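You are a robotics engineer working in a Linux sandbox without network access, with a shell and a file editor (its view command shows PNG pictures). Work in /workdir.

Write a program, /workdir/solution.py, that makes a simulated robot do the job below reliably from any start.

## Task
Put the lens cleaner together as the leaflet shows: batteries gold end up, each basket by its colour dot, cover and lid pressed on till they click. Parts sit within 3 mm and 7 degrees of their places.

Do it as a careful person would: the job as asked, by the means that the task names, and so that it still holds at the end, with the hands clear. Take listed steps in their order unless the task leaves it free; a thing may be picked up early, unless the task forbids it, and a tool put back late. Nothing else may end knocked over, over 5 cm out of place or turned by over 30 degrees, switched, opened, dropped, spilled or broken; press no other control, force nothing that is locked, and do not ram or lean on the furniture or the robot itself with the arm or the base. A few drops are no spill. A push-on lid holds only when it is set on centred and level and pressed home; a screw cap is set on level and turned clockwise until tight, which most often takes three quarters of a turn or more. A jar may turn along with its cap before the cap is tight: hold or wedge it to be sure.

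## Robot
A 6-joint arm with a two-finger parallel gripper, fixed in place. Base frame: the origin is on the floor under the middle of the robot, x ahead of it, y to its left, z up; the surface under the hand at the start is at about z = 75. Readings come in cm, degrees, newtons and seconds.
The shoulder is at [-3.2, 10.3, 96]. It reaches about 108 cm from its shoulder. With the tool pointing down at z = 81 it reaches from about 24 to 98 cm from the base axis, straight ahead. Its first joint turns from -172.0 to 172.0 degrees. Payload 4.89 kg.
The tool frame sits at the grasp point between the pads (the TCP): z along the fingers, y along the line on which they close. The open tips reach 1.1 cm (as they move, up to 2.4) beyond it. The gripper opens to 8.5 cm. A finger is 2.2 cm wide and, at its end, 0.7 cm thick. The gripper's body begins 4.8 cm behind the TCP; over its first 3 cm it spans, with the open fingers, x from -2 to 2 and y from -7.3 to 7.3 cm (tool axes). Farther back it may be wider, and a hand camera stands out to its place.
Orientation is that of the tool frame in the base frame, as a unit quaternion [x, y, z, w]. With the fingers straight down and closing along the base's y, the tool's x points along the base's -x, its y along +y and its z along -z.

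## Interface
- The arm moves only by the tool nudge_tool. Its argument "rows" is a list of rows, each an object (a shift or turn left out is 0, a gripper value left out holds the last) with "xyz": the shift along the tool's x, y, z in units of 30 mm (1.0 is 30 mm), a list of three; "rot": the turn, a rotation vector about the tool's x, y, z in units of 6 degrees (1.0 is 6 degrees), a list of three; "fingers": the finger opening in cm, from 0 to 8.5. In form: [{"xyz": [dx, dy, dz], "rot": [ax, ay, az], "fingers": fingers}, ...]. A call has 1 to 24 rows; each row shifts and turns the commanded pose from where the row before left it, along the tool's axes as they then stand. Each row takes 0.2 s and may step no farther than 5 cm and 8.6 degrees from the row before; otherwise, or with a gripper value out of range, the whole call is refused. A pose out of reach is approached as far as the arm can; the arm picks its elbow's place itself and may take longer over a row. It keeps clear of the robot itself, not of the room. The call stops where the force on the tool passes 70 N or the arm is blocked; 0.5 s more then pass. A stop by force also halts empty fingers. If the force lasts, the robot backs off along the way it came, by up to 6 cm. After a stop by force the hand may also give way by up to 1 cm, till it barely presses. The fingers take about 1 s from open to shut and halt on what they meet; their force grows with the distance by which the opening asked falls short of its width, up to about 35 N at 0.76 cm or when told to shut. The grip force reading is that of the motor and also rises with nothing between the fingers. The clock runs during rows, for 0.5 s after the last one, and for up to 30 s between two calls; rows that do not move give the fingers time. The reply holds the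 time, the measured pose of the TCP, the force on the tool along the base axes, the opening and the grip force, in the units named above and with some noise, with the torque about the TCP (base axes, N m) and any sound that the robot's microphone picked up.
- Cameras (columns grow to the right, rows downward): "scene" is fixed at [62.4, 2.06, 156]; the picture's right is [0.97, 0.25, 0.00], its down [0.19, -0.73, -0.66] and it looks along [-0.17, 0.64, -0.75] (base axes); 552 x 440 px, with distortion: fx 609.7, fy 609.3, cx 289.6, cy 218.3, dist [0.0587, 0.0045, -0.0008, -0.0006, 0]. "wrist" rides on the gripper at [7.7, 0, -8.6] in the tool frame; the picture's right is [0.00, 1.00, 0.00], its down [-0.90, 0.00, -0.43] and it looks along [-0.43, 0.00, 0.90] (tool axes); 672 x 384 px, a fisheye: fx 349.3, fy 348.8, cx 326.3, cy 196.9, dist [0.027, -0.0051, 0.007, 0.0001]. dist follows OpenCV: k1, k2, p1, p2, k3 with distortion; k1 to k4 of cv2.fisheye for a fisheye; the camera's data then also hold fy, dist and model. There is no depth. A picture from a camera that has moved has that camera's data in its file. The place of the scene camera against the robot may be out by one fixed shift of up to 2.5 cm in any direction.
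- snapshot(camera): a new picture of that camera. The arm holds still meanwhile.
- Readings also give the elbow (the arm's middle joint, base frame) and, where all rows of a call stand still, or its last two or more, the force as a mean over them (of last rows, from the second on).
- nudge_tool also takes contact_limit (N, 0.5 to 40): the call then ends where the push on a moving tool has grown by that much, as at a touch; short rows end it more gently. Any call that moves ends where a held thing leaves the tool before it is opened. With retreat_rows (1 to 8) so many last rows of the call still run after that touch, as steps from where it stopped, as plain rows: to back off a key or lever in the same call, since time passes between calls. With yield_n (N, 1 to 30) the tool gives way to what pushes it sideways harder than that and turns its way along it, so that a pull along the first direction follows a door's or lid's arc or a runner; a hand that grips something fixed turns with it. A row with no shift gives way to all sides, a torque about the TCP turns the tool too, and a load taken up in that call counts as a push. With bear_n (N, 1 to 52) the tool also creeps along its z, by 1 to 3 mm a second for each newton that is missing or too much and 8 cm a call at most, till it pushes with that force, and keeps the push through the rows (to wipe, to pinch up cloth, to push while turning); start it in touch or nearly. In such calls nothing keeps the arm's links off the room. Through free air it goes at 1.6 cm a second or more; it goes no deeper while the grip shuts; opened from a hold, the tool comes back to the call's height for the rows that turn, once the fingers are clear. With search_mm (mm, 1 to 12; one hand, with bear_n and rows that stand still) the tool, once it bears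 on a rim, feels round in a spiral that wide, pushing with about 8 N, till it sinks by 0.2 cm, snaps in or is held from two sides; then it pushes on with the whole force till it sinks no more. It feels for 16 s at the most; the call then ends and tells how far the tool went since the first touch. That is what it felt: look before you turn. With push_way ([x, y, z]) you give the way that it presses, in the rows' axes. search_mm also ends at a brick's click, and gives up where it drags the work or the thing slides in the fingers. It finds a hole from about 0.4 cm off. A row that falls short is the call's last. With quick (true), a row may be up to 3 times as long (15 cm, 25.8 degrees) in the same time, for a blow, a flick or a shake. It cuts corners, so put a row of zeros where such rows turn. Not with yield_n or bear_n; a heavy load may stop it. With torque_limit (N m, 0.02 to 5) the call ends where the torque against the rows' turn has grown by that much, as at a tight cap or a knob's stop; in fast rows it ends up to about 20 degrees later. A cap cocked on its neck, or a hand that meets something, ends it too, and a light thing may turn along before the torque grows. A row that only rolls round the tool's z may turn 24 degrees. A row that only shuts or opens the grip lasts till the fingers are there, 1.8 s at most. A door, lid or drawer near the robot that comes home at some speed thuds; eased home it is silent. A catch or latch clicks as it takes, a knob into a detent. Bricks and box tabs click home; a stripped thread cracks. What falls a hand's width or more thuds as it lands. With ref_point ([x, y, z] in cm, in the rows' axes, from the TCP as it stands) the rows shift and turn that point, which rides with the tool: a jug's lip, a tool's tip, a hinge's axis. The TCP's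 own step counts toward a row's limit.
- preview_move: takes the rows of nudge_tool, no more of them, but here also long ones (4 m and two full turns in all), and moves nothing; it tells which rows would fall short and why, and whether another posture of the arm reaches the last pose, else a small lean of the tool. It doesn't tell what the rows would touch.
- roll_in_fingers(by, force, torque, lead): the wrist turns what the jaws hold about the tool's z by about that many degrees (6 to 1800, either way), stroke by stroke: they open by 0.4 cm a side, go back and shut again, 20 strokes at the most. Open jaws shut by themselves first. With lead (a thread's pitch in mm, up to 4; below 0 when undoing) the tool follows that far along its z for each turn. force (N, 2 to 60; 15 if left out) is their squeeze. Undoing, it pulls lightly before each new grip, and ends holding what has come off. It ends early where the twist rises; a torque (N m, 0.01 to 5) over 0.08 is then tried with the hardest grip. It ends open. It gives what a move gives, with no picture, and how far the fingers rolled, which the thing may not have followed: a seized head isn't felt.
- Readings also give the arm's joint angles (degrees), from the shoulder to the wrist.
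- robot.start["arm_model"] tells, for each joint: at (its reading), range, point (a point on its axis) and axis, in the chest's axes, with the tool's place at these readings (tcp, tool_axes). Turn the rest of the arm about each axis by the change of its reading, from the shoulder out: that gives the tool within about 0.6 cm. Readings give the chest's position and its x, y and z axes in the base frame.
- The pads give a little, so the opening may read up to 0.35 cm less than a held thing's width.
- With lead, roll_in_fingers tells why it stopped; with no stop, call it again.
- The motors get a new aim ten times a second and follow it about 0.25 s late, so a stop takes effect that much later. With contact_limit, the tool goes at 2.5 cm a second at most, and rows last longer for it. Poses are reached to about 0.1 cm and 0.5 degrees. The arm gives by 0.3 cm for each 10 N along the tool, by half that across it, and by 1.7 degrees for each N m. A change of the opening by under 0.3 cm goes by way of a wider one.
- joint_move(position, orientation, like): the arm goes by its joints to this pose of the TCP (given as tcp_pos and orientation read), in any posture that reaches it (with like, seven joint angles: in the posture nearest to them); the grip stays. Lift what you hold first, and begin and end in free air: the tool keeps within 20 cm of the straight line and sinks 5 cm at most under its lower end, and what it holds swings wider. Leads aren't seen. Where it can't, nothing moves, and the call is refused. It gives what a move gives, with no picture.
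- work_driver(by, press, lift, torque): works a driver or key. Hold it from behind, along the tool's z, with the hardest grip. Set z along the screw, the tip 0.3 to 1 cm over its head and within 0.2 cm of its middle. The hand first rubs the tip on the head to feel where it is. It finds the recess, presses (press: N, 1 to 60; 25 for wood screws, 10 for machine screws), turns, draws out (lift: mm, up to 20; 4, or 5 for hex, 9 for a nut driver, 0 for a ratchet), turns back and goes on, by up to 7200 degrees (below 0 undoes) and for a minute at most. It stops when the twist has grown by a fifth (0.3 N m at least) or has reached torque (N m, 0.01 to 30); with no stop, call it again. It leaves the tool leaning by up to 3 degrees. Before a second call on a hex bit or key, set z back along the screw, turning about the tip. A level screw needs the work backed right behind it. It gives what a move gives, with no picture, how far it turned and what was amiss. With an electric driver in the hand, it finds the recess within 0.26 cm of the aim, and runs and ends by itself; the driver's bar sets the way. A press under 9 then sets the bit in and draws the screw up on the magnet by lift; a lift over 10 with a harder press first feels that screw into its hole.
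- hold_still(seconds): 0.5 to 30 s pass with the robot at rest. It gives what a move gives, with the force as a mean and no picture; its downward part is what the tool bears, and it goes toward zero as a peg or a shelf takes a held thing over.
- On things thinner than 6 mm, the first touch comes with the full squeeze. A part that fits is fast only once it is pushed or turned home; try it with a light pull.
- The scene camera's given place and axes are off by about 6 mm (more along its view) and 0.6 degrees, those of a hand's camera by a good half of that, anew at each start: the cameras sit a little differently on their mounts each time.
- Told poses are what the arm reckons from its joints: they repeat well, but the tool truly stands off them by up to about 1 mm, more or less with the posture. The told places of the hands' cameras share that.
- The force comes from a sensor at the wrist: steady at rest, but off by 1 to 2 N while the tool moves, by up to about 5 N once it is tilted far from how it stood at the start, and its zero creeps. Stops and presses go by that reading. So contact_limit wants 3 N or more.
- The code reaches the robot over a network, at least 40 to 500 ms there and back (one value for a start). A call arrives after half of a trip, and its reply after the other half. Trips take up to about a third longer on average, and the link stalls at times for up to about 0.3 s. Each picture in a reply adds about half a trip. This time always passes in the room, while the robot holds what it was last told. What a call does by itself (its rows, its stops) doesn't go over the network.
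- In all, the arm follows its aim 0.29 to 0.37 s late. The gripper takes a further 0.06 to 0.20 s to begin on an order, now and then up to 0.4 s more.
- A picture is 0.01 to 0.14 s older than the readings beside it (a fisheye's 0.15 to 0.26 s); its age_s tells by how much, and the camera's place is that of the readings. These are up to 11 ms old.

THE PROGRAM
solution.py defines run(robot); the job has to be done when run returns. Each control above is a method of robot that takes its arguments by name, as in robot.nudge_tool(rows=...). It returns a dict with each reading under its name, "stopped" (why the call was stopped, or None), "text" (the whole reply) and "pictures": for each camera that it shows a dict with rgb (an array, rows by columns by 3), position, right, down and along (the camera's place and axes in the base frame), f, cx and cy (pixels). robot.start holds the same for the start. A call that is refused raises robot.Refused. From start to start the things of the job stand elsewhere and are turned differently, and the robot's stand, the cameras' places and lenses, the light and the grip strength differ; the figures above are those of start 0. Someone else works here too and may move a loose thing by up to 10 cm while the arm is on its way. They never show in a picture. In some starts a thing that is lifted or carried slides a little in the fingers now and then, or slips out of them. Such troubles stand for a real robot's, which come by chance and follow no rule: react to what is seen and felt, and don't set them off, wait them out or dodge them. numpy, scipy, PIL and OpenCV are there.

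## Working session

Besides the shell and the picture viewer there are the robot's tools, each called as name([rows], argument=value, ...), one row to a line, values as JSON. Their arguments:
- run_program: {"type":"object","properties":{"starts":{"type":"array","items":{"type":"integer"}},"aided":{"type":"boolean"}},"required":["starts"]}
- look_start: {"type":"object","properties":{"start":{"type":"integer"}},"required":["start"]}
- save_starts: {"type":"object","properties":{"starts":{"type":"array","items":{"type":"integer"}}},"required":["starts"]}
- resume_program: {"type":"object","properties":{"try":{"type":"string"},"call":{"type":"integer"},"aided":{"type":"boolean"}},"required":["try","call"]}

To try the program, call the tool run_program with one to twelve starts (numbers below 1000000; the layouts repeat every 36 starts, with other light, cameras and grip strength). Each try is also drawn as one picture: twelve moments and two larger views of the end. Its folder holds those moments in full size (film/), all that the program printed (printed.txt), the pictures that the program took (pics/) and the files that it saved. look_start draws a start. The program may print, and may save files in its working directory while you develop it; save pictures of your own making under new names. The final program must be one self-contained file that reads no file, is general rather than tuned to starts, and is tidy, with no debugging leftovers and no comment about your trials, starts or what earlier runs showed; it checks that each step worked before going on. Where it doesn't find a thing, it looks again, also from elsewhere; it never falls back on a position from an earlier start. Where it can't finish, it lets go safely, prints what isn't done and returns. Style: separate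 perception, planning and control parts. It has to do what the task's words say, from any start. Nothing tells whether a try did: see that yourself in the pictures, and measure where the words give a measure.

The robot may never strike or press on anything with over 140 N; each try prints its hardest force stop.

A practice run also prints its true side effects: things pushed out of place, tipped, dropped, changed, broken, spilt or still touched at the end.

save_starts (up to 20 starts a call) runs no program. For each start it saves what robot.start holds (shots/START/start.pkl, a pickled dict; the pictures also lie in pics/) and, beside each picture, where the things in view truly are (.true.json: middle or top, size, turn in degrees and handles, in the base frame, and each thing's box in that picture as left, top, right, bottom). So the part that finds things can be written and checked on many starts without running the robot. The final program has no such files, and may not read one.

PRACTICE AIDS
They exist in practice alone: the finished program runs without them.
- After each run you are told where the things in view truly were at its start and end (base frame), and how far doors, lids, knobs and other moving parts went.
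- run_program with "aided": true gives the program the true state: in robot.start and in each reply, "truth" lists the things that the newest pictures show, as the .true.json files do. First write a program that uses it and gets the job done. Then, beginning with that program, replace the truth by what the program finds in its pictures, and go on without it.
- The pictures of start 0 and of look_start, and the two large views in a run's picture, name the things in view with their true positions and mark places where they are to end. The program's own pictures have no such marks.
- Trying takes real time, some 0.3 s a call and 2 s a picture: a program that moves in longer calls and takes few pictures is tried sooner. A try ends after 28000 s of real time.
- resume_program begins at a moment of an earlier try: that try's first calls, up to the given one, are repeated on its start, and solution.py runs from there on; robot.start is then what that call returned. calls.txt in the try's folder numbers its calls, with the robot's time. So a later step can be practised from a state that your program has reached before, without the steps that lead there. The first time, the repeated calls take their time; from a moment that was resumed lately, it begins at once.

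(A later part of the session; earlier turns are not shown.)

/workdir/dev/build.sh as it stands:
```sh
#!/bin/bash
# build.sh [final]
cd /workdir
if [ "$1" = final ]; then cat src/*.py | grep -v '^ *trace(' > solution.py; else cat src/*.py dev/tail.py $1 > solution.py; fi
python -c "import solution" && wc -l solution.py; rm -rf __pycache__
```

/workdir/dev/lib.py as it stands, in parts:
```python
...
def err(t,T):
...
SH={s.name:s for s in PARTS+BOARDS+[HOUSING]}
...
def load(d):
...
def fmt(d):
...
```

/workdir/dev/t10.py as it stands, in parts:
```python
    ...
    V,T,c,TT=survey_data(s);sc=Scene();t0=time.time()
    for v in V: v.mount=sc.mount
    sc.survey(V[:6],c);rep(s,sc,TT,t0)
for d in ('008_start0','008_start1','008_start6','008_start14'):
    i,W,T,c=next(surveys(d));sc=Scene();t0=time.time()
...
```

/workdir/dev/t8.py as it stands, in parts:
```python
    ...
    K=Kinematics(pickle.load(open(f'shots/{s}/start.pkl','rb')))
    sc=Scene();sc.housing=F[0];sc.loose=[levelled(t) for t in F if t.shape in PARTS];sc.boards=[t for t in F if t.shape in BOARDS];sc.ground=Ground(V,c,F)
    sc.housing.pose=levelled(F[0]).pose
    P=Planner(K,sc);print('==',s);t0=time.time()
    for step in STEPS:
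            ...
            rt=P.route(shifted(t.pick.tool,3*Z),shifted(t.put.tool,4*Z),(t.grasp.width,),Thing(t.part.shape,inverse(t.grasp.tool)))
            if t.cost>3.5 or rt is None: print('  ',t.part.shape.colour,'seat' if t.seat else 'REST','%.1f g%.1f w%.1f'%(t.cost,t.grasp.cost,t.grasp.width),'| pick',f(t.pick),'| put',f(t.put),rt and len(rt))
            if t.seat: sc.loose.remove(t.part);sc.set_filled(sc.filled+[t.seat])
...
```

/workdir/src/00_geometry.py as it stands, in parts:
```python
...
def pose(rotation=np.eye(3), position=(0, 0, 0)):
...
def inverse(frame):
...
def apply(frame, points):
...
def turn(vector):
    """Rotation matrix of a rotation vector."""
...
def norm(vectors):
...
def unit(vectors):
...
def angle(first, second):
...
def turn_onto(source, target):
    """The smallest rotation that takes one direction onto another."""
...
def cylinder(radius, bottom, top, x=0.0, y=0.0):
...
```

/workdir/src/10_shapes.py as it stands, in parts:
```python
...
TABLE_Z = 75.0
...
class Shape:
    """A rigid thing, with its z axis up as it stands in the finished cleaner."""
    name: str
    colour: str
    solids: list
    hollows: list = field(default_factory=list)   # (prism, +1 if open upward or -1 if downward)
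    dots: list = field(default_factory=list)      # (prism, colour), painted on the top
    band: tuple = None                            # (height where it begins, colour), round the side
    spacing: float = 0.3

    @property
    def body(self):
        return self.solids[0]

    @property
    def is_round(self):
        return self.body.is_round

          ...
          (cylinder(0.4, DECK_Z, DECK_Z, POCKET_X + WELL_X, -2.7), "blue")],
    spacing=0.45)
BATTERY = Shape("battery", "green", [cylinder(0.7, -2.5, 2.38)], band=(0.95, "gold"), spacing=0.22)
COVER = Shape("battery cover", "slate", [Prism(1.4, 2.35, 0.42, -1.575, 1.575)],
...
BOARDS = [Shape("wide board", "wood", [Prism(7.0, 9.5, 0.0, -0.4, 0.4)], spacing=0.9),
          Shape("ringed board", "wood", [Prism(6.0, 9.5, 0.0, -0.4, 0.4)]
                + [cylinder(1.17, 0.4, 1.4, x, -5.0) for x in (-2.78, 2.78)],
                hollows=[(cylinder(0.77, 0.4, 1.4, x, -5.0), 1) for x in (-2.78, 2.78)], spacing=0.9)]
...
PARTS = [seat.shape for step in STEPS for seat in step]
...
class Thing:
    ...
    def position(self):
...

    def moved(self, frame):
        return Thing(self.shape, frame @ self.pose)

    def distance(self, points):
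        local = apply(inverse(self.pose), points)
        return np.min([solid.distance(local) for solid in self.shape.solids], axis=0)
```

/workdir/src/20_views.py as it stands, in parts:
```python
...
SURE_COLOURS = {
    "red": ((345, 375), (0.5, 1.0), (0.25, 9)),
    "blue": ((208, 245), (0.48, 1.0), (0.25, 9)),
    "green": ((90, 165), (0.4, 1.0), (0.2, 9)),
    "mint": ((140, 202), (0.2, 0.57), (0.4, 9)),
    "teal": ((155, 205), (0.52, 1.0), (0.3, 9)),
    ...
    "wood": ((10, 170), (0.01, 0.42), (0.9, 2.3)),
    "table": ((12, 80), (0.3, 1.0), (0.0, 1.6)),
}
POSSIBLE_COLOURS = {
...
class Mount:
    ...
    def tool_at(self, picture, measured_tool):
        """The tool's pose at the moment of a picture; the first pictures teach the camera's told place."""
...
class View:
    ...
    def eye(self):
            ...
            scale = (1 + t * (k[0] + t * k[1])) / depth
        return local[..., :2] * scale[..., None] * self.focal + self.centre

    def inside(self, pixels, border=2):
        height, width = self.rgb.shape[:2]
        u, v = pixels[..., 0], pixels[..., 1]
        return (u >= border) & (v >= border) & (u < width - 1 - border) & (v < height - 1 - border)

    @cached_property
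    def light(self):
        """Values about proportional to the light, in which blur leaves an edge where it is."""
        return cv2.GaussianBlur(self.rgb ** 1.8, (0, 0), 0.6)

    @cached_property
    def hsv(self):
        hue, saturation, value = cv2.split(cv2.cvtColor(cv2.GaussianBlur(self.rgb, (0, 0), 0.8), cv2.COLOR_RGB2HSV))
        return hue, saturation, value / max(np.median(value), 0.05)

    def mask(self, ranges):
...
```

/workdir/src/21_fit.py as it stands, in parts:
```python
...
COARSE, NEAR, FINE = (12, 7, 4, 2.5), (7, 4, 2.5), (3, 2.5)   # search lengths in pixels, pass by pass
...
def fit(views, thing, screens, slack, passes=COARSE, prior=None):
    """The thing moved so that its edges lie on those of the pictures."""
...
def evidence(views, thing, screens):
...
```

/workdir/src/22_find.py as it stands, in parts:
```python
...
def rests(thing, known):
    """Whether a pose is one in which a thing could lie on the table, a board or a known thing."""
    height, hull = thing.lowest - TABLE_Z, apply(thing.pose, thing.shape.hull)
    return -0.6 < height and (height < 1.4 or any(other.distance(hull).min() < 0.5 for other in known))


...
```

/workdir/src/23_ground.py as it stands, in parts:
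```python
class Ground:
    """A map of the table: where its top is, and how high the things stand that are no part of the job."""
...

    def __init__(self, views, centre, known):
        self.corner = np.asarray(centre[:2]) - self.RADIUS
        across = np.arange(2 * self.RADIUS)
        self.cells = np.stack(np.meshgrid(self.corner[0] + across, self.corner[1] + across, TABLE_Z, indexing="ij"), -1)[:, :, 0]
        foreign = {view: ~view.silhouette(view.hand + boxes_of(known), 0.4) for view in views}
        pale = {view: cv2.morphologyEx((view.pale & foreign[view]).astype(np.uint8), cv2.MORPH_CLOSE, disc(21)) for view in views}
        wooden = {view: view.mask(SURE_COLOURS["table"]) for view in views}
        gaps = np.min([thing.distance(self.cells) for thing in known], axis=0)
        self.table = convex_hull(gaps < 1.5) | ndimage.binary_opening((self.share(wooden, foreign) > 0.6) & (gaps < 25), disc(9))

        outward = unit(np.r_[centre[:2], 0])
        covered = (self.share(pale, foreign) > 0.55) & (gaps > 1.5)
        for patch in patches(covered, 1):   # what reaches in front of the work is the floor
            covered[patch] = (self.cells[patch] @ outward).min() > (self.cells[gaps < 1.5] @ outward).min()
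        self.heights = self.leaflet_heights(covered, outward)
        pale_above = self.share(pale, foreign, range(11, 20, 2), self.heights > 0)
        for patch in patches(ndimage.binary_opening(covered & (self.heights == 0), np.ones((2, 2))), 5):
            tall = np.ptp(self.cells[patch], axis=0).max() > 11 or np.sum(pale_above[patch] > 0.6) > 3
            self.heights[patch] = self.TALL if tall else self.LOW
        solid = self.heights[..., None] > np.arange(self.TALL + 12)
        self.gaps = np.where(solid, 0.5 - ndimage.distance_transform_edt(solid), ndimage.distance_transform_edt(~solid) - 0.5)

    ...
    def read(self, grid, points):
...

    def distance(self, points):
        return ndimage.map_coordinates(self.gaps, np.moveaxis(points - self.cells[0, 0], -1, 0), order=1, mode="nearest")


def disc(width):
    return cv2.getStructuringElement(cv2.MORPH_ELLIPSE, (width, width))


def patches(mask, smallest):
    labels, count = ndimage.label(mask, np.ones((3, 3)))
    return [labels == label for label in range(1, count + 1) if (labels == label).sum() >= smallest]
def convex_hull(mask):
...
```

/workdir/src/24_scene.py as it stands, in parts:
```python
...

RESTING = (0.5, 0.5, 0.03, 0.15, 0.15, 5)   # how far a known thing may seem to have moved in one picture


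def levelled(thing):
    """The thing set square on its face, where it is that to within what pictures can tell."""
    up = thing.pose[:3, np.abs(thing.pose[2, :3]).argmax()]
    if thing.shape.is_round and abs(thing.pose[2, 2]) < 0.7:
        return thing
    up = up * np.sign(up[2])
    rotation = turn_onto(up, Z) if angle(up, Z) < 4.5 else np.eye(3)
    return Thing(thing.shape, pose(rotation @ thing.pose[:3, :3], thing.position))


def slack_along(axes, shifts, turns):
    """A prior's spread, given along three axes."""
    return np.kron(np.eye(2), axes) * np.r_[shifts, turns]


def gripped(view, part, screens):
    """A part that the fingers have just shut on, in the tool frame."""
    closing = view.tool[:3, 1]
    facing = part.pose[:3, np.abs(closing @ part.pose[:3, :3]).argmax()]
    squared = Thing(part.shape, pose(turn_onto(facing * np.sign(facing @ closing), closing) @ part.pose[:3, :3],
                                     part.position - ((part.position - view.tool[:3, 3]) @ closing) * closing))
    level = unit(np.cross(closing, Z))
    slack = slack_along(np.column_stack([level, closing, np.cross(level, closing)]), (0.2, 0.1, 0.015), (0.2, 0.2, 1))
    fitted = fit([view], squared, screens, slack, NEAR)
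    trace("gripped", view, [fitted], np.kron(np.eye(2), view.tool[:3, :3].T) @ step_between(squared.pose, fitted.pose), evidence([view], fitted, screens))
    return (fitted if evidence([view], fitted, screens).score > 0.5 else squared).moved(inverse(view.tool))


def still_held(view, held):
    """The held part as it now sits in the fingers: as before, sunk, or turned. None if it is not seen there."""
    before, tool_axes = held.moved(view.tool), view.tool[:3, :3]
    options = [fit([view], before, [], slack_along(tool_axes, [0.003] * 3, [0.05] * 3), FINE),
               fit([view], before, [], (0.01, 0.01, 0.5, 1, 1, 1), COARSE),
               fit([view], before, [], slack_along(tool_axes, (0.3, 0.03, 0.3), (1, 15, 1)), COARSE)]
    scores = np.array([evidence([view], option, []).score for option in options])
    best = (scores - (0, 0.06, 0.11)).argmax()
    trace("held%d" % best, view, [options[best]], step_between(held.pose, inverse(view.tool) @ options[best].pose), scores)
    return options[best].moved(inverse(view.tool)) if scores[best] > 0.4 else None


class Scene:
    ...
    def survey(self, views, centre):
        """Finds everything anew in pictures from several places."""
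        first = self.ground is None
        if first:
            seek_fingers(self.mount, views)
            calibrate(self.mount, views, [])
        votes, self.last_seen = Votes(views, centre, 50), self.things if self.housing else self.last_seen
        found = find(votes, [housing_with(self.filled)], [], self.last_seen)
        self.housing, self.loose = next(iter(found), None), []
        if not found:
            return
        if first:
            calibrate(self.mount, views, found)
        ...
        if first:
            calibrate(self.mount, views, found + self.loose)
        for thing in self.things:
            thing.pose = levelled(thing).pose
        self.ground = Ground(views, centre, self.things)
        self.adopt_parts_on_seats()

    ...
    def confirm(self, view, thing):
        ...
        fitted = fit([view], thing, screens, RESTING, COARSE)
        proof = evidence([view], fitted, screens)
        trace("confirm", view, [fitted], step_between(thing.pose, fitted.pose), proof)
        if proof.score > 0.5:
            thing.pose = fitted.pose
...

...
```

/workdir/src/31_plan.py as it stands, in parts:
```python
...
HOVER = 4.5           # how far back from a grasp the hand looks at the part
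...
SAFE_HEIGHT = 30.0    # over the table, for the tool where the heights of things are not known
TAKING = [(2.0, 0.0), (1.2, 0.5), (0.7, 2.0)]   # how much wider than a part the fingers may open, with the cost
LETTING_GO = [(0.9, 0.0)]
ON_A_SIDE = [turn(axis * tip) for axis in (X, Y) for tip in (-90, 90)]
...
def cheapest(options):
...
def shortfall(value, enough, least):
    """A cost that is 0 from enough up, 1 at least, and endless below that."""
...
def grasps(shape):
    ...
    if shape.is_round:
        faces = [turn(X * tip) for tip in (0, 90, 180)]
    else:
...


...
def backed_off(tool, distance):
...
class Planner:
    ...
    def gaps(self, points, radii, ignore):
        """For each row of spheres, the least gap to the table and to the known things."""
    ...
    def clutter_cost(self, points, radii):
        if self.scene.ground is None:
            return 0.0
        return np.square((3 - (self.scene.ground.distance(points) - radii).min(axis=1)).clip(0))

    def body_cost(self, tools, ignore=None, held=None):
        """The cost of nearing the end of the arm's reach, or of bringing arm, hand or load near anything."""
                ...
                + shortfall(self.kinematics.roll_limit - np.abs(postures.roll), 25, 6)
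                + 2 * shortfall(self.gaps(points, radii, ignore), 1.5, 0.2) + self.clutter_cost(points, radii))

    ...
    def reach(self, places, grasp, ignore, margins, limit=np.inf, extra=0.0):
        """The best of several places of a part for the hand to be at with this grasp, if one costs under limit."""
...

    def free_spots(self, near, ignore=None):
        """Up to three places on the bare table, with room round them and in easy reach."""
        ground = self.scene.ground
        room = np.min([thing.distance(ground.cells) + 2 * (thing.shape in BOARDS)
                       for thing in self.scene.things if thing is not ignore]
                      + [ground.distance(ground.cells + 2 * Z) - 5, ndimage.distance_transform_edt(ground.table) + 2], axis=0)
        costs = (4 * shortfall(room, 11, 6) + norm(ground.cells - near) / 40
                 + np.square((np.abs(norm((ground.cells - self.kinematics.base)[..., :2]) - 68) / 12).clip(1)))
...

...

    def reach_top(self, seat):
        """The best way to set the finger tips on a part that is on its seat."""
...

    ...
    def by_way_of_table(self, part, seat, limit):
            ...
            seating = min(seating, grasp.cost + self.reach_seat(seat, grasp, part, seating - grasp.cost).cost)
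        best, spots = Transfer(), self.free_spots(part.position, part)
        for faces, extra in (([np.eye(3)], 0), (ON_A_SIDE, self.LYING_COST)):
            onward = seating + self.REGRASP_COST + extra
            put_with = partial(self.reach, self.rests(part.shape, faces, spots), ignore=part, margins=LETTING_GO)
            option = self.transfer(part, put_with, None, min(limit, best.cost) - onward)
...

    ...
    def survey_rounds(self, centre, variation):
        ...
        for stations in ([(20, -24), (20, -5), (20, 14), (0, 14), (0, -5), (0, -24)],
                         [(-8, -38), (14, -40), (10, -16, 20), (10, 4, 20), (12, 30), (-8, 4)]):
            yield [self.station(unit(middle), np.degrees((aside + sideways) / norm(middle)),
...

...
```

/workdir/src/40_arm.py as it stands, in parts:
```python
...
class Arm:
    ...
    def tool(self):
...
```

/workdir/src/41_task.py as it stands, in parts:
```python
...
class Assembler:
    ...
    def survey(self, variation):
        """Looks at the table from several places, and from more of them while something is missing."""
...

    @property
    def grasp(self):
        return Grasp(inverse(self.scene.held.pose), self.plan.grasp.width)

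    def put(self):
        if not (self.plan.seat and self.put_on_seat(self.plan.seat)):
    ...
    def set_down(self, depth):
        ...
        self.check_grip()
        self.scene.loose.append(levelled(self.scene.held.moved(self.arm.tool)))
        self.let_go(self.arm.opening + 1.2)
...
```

View /workdir/dev/a.png

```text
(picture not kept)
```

```bash
cd /workdir; python dev/log.py 009_start6 50 53 -n; cat > dev/t9.py <<'EOF'
exec(open('/workdir/dev/lib.py').read())
data=[]
for d in sorted(glob.glob('runs/00[89]_start*')):
    LOG,view,things=load(d[5:])
    for l in LOG[:120]:
        if l[0] in('gripped','confirm') and l[2][0][0]=='battery':
            v=view(l[1]);t=things(l[2])[0]
            r=err(t,v.truth) if v.truth else None
            if r and r[3]['tilt']<2 and r[3]['centre'][2]<78: data.append((v,r[3]))
print(len(data),data[0][1])
for top in (2.3,2.38,2.44,2.5,2.56):
  for band in (0.85,0.95,1.05):
    sh=Shape("battery", "green", [cylinder(0.7, -2.5, top)], band=(band, "gold"), spacing=0.22)
    S=[];D=[]
    for v,u in data:
        t=fit([v],Thing(sh,pose(position=u['centre'])),[],(.3,.3,.003,.1,.1,1),NEAR);S.append(evidence([v],t,[]).edges)
        D.append(fit([v],t,[],(.3,.3,.3,.1,.1,1),FINE+FINE).position[2]-u['centre'][2])
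    print(top,band,np.mean(S).round(3),np.mean(D).round(2),np.std(D).round(2))
EOF
python dev/t9.py
```

```text
50  n 11 t123 [41.26 -37.73 77.66] F [0.57, -0.08, 0.29] w 6.92 {'contact_limit': 6.0}  
51  n 3 t125 [41.25 -37.73 77.68] F [0.66, 0.05, 0.49] w 5.04   
52 gripped battery [0.04 0.01 -0.01 0.0 -0.0 -0.1] (0.63, 0.68, 0.98, 62)
53  n 5 t127 [41.24 -37.71 80.69] F [0.69, 0.28, -0.5] w 5.04   
28 {'name': 'green battery', 'centre': [70.9, 58.5, 77.5], 'size': [1.4, 1.4, 5.0], 'yaw': -150.0, 'tilt': 0, 'foot_top_z': [75.0, 80.0]}
2.3 0.85 0.75 -0.01 0.21
2.3 0.95 0.782 -0.02 0.21
2.3 1.05 0.744 0.0 0.22
2.38 0.85 0.703 -0.13 0.19
2.38 0.95 0.75 -0.13 0.19
2.38 1.05 0.755 -0.12 0.19
2.44 0.85 0.678 -0.19 0.19
2.44 0.95 0.698 -0.23 0.17
2.44 1.05 0.71 -0.22 0.17
2.5 0.85 0.661 -0.14 0.26
2.5 0.95 0.688 -0.3 0.17
2.5 1.05 0.661 -0.31 0.17
2.56 0.85 0.631 -0.13 0.33
2.56 0.95 0.664 -0.29 0.22
2.56 1.05 0.65 -0.36 0.19
```

```bash
cd /workdir && python - <<'EOF'
def sub(p,*pairs):
    p='src/'+p+'.py';s=open(p).read()
    for a,b in zip(pairs[::2],pairs[1::2]):
        assert s.count(a)==1,(p,a,s.count(a));s=s.replace(a,b)
    open(p,'w').write(s)
open('dev/sub.py','w').write('''def sub(p,*pairs):
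    p='/workdir/src/'+p+'.py';s=open(p).read()
    for a,b in zip(pairs[::2],pairs[1::2]):
        if isinstance(a,tuple):
            i=s.index(a[0]);j=s.index(a[1],i) if a[1] else len(s);s=s[:i]+b+s[j:]
        else:
            assert s.count(a)==1,(p,a,s.count(a));s=s.replace(a,b)
    open(p,'w').write(s)
''')
exec(open('dev/sub.py').read())
sub('10_shapes',
'''    spacing: float = 0.3
''','''    spacing: float = 0.3                          # between samples of its edges
    feet: float = 0.0                             # how far its body stands off the ground
''',
'''    @cached_property
    def edges(self):''','''    def distance(self, points):
        """Signed distance of points from the shape; only a wide hollow that is open upward counts as free."""
        distances = [solid.distance(points) for solid in self.solids]
        for hollow, way in self.hollows:
            if way > 0 and not hollow.is_round:
                distances[0] = np.maximum(distances[0], -replace(hollow, top=hollow.top + 5).distance(points))
        return np.min(distances, axis=0)

    @cached_property
    def edges(self):''',
"    spacing=0.45)","    spacing=0.45, feet=0.22)",
"cylinder(0.7, -2.5, 2.38)","cylinder(0.7, -2.5, 2.32)",
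('''    @property
    def lowest(self):''','''    def moved'''),'''    @property
    def hull(self):
        return apply(self.pose, self.shape.hull)

''',
'''        local = apply(inverse(self.pose), points)
        return np.min([solid.distance(local) for solid in self.shape.solids], axis=0)
''','''        return self.shape.distance(apply(inverse(self.pose), points))
''')
sub('22_find','''    height, hull = thing.lowest - TABLE_Z, apply(thing.pose, thing.shape.hull)
    return -0.6 < height and (height < 1.4 or any(other.distance(hull).min() < 0.5 for other in known))''',
'''    height = thing.hull[:, 2].min() - TABLE_Z
    return -0.6 < height and (height < 1.4 or any(other.distance(thing.hull).min() < 0.5 for other in known))''')
sub('20_views','''    "table": ((12, 80), (0.3, 1.0), (0.0, 1.6)),
''','')
sub('23_ground',"def __init__(self, views, centre, known):","def __init__(self, views, centre, known, earlier=None):",
'''        wooden = {view: view.mask(SURE_COLOURS["table"]) for view in views}
''','',
("        self.table = convex_hull","\n\n"),'''        self.table = convex_hull((gaps < 1.5) | (earlier.table if earlier else False))   # sure only between things''',
'''        outward = unit(np.r_[centre[:2], 0])
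''','''        outward = unit(np.r_[centre[:2], 0])
        self.sideways = np.cross(Z, outward)
        self.span = np.percentile(self.cells[self.table] @ self.sideways, (0, 100))
''',
'''    def distance(self, points):''','''    def beside(self, points):
        """How far points are to the left or right of the work, where the room has not been looked at."""
        return np.abs(points @ self.sideways - self.span.mean()) - np.ptp(self.span) / 2

    def distance(self, points):''')
sub('24_scene',("def levelled(thing):","def slack_along"),'''def support(points, boards):
    """The height of the table, or of a board, under each point."""
    heights = np.full(points.shape[:-1], TABLE_Z)
    for board in boards:
        body = board.shape.body
        inside = (np.abs(apply(inverse(board.pose), points)) < body.half - 0.3)[..., :2].all(axis=-1)
        heights[inside] += body.top - body.bottom
    return heights


def settled(thing, boards):
    """The thing set square, and down on what is under it, where it is so to within what pictures can tell."""
    up = np.eye(3)[np.abs(thing.pose[2, :3]).argmax()] * thing.pose[2, :3]
    if thing.shape.is_round and abs(thing.pose[2, 2]) < 0.7:
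        up = thing.pose[2, :3] * [1, 1, 0]
    on_a_step = np.ptp(support(thing.hull, boards)) > 0
    if angle(up, thing.pose[2, :3]) < (4.5 if on_a_step else 6.5):
        thing = Thing(thing.shape, thing.pose @ pose(turn_onto(up, thing.pose[2, :3])))
    gap = (thing.hull[:, 2] - support(thing.hull, boards)).min() - thing.shape.feet
    return thing.moved(pose(position=-gap * Z * (abs(gap) < 0.6)))


''',
("    before, tool_axes = held","    scores = np.array"),'''    before, closing = held.moved(view.tool), view.tool[:3, 1]
    firm = np.diag([0.003] * 3 + [0.05] * 3)
    sinking = np.r_[0.5 * Z, 0, 0, 0]
    pivoting = 15 * np.r_[np.radians(np.cross(closing, before.position - apply(view.tool, 1.5 * Z))), closing]
    options = [fit([view], before, [], firm, FINE),
               fit([view], before, [], np.column_stack([3 * firm, sinking]), COARSE),
               fit([view], before, [], np.column_stack([6 * firm, sinking, pivoting]), COARSE)]
''',
'''        for thing in self.things:
            thing.pose = levelled(thing).pose
        self.ground = Ground(views, centre, self.things)
''','''        self.boards = [settled(board, []) for board in self.boards]
        self.housing, *self.loose = [settled(thing, self.boards) for thing in found + self.loose]
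        self.ground = Ground(views, centre, self.things, self.ground)
''',
"RESTING = (0.5, 0.5, 0.03,","RESTING = (0.5, 0.5, 0.01,",
"(0.2, 0.1, 0.015)","(0.2, 0.1, 0.005)",
"    return (fitted if evidence([view], fitted, screens).score > 0.5 else squared)","    proof = evidence([view], fitted, screens)\n    return (fitted if proof.score > 0.5 and proof.samples > 20 else squared)")
sub('31_plan',
"for tip in (0, 90, 180)]","for tip in ((0, 180) if shape is BATTERY else (0, 90, 180))]",
'''                + 2 * shortfall(self.gaps(points, radii, ignore), 1.5, 0.2) + self.clutter_cost(points, radii))''',
'''                + 2 * shortfall(self.gaps(points, radii, ignore), 1.5, 0.2) + self.clutter_cost(points, radii))''',
'''        if self.scene.ground is None:
            return 0.0
        return np.square((3 - (self.scene.ground.distance(points) - radii).min(axis=1)).clip(0))''',
'''        ground = self.scene.ground
        if ground is None:
            return 0.0
        room = np.minimum(ground.distance(points) - radii, (ELBOW_ROOM - ground.beside(points) - radii) / 3)
        return np.square((3 - room.min(axis=1)).clip(0))''',
"TAKING = [","ELBOW_ROOM = 32.0     # how far to the side of the work the arm may go\nTAKING = [",
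("    def free_spots","    def reach_top"),'''    def free_spots(self, shape, near, ignore=None):
        """Up to four flat places for a part on the table or a board, with room round them and in easy reach."""
        ground, boards = self.scene.ground, self.scene.boards
        heights = support(ground.cells, boards)
        flat = sum(ndimage.distance_transform_edt(ground.table & level) for level in (heights > TABLE_Z, heights == TABLE_Z))
        places = ground.cells + (heights - TABLE_Z)[..., None] * Z
        room = np.min([box.distance(apply(inverse(thing.pose), places)) for thing in self.scene.things
                       for box in thing.shape.solids[thing in boards:] if thing is not ignore]
                      + [0.6 * ground.distance(places + 6 * Z)], axis=0)
        size = norm(shape.body.half)
        costs = (4 * shortfall(room - size, 9, 1) + 2 * shortfall(flat - size, 3, 0.8) + norm(places - near) / 60
                 + np.square((np.abs(norm((places - self.kinematics.base)[..., :2]) - 68) / 14).clip(1))
                 + 3 * shortfall(ndimage.distance_transform_edt(ground.table), 10, 3))
        spots = []
        while len(spots) < 4 and costs.min() < np.inf:
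            spots.append(places.reshape(-1, 3)[costs.argmin()])
            costs[norm(places - spots[-1]) < 7] = np.inf
        return spots

    def rests(self, shape, faces, spots):
        """Poses of a shape at these spots, on one of these faces and any way round, and the cost of taking each anew."""
        poses = np.reshape([pose(turn(Z * spin) @ face, spot - (shape.hull @ face[2]).min() * Z)
                            for face in faces for spot in spots for spin in range(0, 360, 30)], (-1, 4, 4))
        from_top = np.reshape([self.kinematics.tool_at(rest[:3, 3] + Z, -rest[:3, 2] - 1.1 * Z) for rest in poses], (-1, 4, 4))
        costs = self.body_cost(from_top) + self.body_cost(backed_off(from_top, HOVER))
        return poses, costs.clip(max=10) + 0.3 * np.abs(poses[:, 2, :3]) @ shape.body.half

    def reach_table(self, shape, grasp, near):
        """The best way to put a held part on a free spot: upright if that can be done."""
        spots, options = self.free_spots(shape, near), []
        for faces, extra in (([np.eye(3)], 0), (ON_A_SIDE, self.LYING_COST), ([turn(X * 180)], 2 * self.LYING_COST)):
            places, costs = self.rests(shape, faces, spots)
            options.append(self.reach(places, grasp, None, LETTING_GO, extra=costs + extra))
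        return cheapest(options)

''',
"self.free_spots(part.position, part)","self.free_spots(part.shape, part.position, part)",
'''            put_with = partial(self.reach, self.rests(part.shape, faces, spots), ignore=part, margins=LETTING_GO)''',
'''            places, costs = self.rests(part.shape, faces, spots)
            put_with = partial(self.reach, places, ignore=part, margins=LETTING_GO, extra=costs)''',
"[(-8, -38), (14, -40),","[(-8, -32), (14, -34),")
sub('41_task',"levelled(self.scene.held.moved(self.arm.tool))","settled(self.scene.held.moved(self.arm.tool), self.scene.boards)")
s=open('dev/t8.py').read()
s=s.replace("sc.loose=[levelled(t) for t in F if t.shape in PARTS];sc.boards=[t for t in F if t.shape in BOARDS];sc.ground=Ground(V,c,F)","\n    for v in V: v.mount=sc.mount\n    sc.housing=None;sc.survey(V[:6],c);print(' '.join('%s %s'%(t.shape.colour,fmt(err(t,T)[0])) for t in sc.things[:8]))").replace("    sc.housing.pose=levelled(F[0]).pose\n","")
s=s.replace("rt and len(rt))","rt and len(rt),t.put.part[:3,3].round(0),t.put.part[2,2].round())")
open('dev/t8.py','w').write(s)
EOF
cd /workdir && PYTHONPATH=dev python dev/t8.py 6 14 4 10 23 29 1
```

```text
Traceback (most recent call last):
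  File "/workdir/dev/t8.py", line 1, in <module>
    from lib import *
  File "/workdir/dev/lib.py", line 4, in <module>
    for _f in sorted(glob.glob('/workdir/src/*.py')): exec(compile(open(_f).read(),_f,'exec'))
                                                      ~~~~^^^^^^^^^^^^^^^^^^^^^^^^^^^^^^^^^^^^
  File "/workdir/src/00_geometry.py", line 11, in <module>
    import cv2
ModuleNotFoundError: No module named 'cv2'
```

```bash
cd /workdir && echo $PYTHONPATH; python dev/t8.py 6 14 4 10 23 29 1
```

```text
white [-0.02 -0.17 0.00] teal [-0.04 -0.22 0.03] mint [-0.03 -0.13 0.00] slate [-0.06 -0.17 -0.02] red [0.07 -0.14 0.00] blue [0.02 -0.18 0.00] green [-0.05 -0.13 0.00] green [0.03 -0.20 -0.01]
== 6
   green REST 20.9 g1.0 w1.4 | pick 2.5 t0 r-4 | put 0.6 t0 r12 13 [74. -9. 76.] 0.0
   green seat 10.7 g2.9 w1.4 | pick 1.1 t25 r9 | put 6.7 t65 r92 29 [ 62. -14.  80.] 1.0
   time 31
white [0.04 0.02 0.00] teal [-0.03 -0.09 0.03] mint [0.05 -0.03 0.00] slate [0.02 -0.11 -0.02] red [-0.05 -0.07 0.00] blue [0.02 -0.07 0.04] green [0.03 -0.07 0.00] green [0.02 -0.09 0.00]
== 14
   blue REST 18.6 g0.8 w2.5 | pick 0.5 t0 r-99 | put 0.4 t0 r-4 19 [67. 45. 76.] 0.0
   blue REST 8.6 g1.0 w2.5 | pick 1.1 t45 r-4 | put 1.5 t45 r36 23 [67. 45. 76.] 1.0
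   teal REST 5.9 g0.2 w6.9 | pick 0.4 t8 r-1 | put 0.6 t8 r-10 13 [79. 41. 77.] 1.0
   time 39
white [-0.08 0.04 0.00] teal [-0.01 -0.04 0.03] mint [-0.02 -0.01 0.00] slate [-0.02 0.04 -0.02] red [-0.06 -0.08 0.00] blue [0.01 -0.03 0.03] green [-0.07 0.01 0.00] green [0.03 0.02 0.00]
== 4
   blue seat 8.6 g4.4 w2.5 | pick 2.0 t45 r52 | put 2.1 t45 r-67 29 [65. 54. 80.] 1.0
   time 23
white [0.02 -0.06 0.00] teal [0.02 -0.00 0.03] mint [-0.04 -0.04 0.00] slate [0.04 0.01 -0.02] red [-0.01 0.01 0.00] blue [-0.01 -0.07 0.00] green [0.01 -0.08 -0.05] green [0.01 -0.03 0.00]
== 10
   green seat 7.8 g2.9 w1.4 | pick 1.1 t25 r-18 | put 3.9 t65 r-40 19 [41. 53. 80.] 1.0
   time 22
white [0.04 -0.03 0.00] teal [0.01 -0.03 0.03] mint [-0.02 -0.06 0.00] slate [0.09 -0.04 -0.02] red [-0.02 -0.06 0.10] blue [0.02 -0.04 0.02] green [0.05 0.01 0.00] green [0.05 -0.01 0.00]
== 23
   blue seat 9.2 g3.3 w2.5 | pick 0.9 t25 r-107 | put 5.0 t65 r-67 25 [59. 55. 80.] 1.0
   time 23
white [0.06 0.04 0.00] teal [-0.04 0.01 0.03] mint [0.01 -0.08 0.00] slate [0.04 -0.02 -0.03] red [-0.03 -0.08 0.01] blue [0.02 -0.02 0.00] green [-0.01 -0.05 0.00] green [0.05 -0.06 0.00]
== 29
   red seat 6.4 g3.3 w2.5 | pick 0.3 t25 r-4 | put 2.8 t65 r2 19 [50. 35. 80.] 1.0
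   time 25
white [0.11 -0.10 0.00] teal [0.12 -0.03 0.03] mint [0.06 0.00 0.00] slate [0.10 -0.09 -0.02] red [0.06 0.02 0.00] blue [0.05 -0.04 0.00] green [0.12 -0.10 0.00] green [0.05 -0.04 0.00]
== 1
   teal seat 6.1 g0.7 w4.1 | pick 4.0 t25 r-72 | put 1.4 t25 r51 30 [73. 57. 80.] 1.0
   time 19
```

```bash
cd /workdir && dev/build.sh && cat > dev/sum.py <<'EOF'
# compact summary of runs
from lib import *
for d in sys.argv[1:]:
  for f in sorted(glob.glob(f'/workdir/runs/{d}')):
    LOG,view,things=load(f.split('/')[-1]);o=[]
    for i,(tag,ix,ts,data) in enumerate(LOG):
        if tag=='plan': o.append('| %d %s%s%s'%(i,SH[data[0]].colour,'' if data[1] else '>T',' c%.0f t%.0f/%.0f'%(data[2],data[4],data[5]) if data[2]>3 else ''))
        elif tag=='lowered': o.append('%.1f'%(data[0][2]-data[1]))
        elif tag=='searched': o.append('S(%.2f %.1f)'%(norm(data[0][:2]),data[0][2]))
        elif tag=='pressed' and not data[1]: o.append('nosnap')
        elif tag in('held1','held2') and (norm(data[0][:3])>.1 or norm(data[0][3:])>2): o.append('%s(%.1f %.0f)'%(tag,norm(data[0][:3]),norm(data[0][3:])))
        elif tag=='SETBACK': o.append('!!%d %s'%(i,data[0][-22:]))
        elif tag=='survey' and (data[0] or data[1]<2): o.append('survey%d-%s-%d'%(i,data[0],data[1]))
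        elif tag=='nudge' and data[0]['stopped'] and 'as was asked' not in data[0]['stopped']: o.append('STOP%d(%s z%.0f)'%(i,data[0]['stopped'].split(': ')[1][:24],data[0]['tcp_pos'][2]))
        if tag.startswith('held') and max(data[1])<.5: o.append('low%d:%.2f'%(i,max(data[1])))
        if tag in('confirm','seated') and data[1][0]<.58: o.append('low-%s%d:%.2f'%(tag[:4],i,data[1][0]))
    print(f[14:],*o)
EOF
```

```text
1885 solution.py
```

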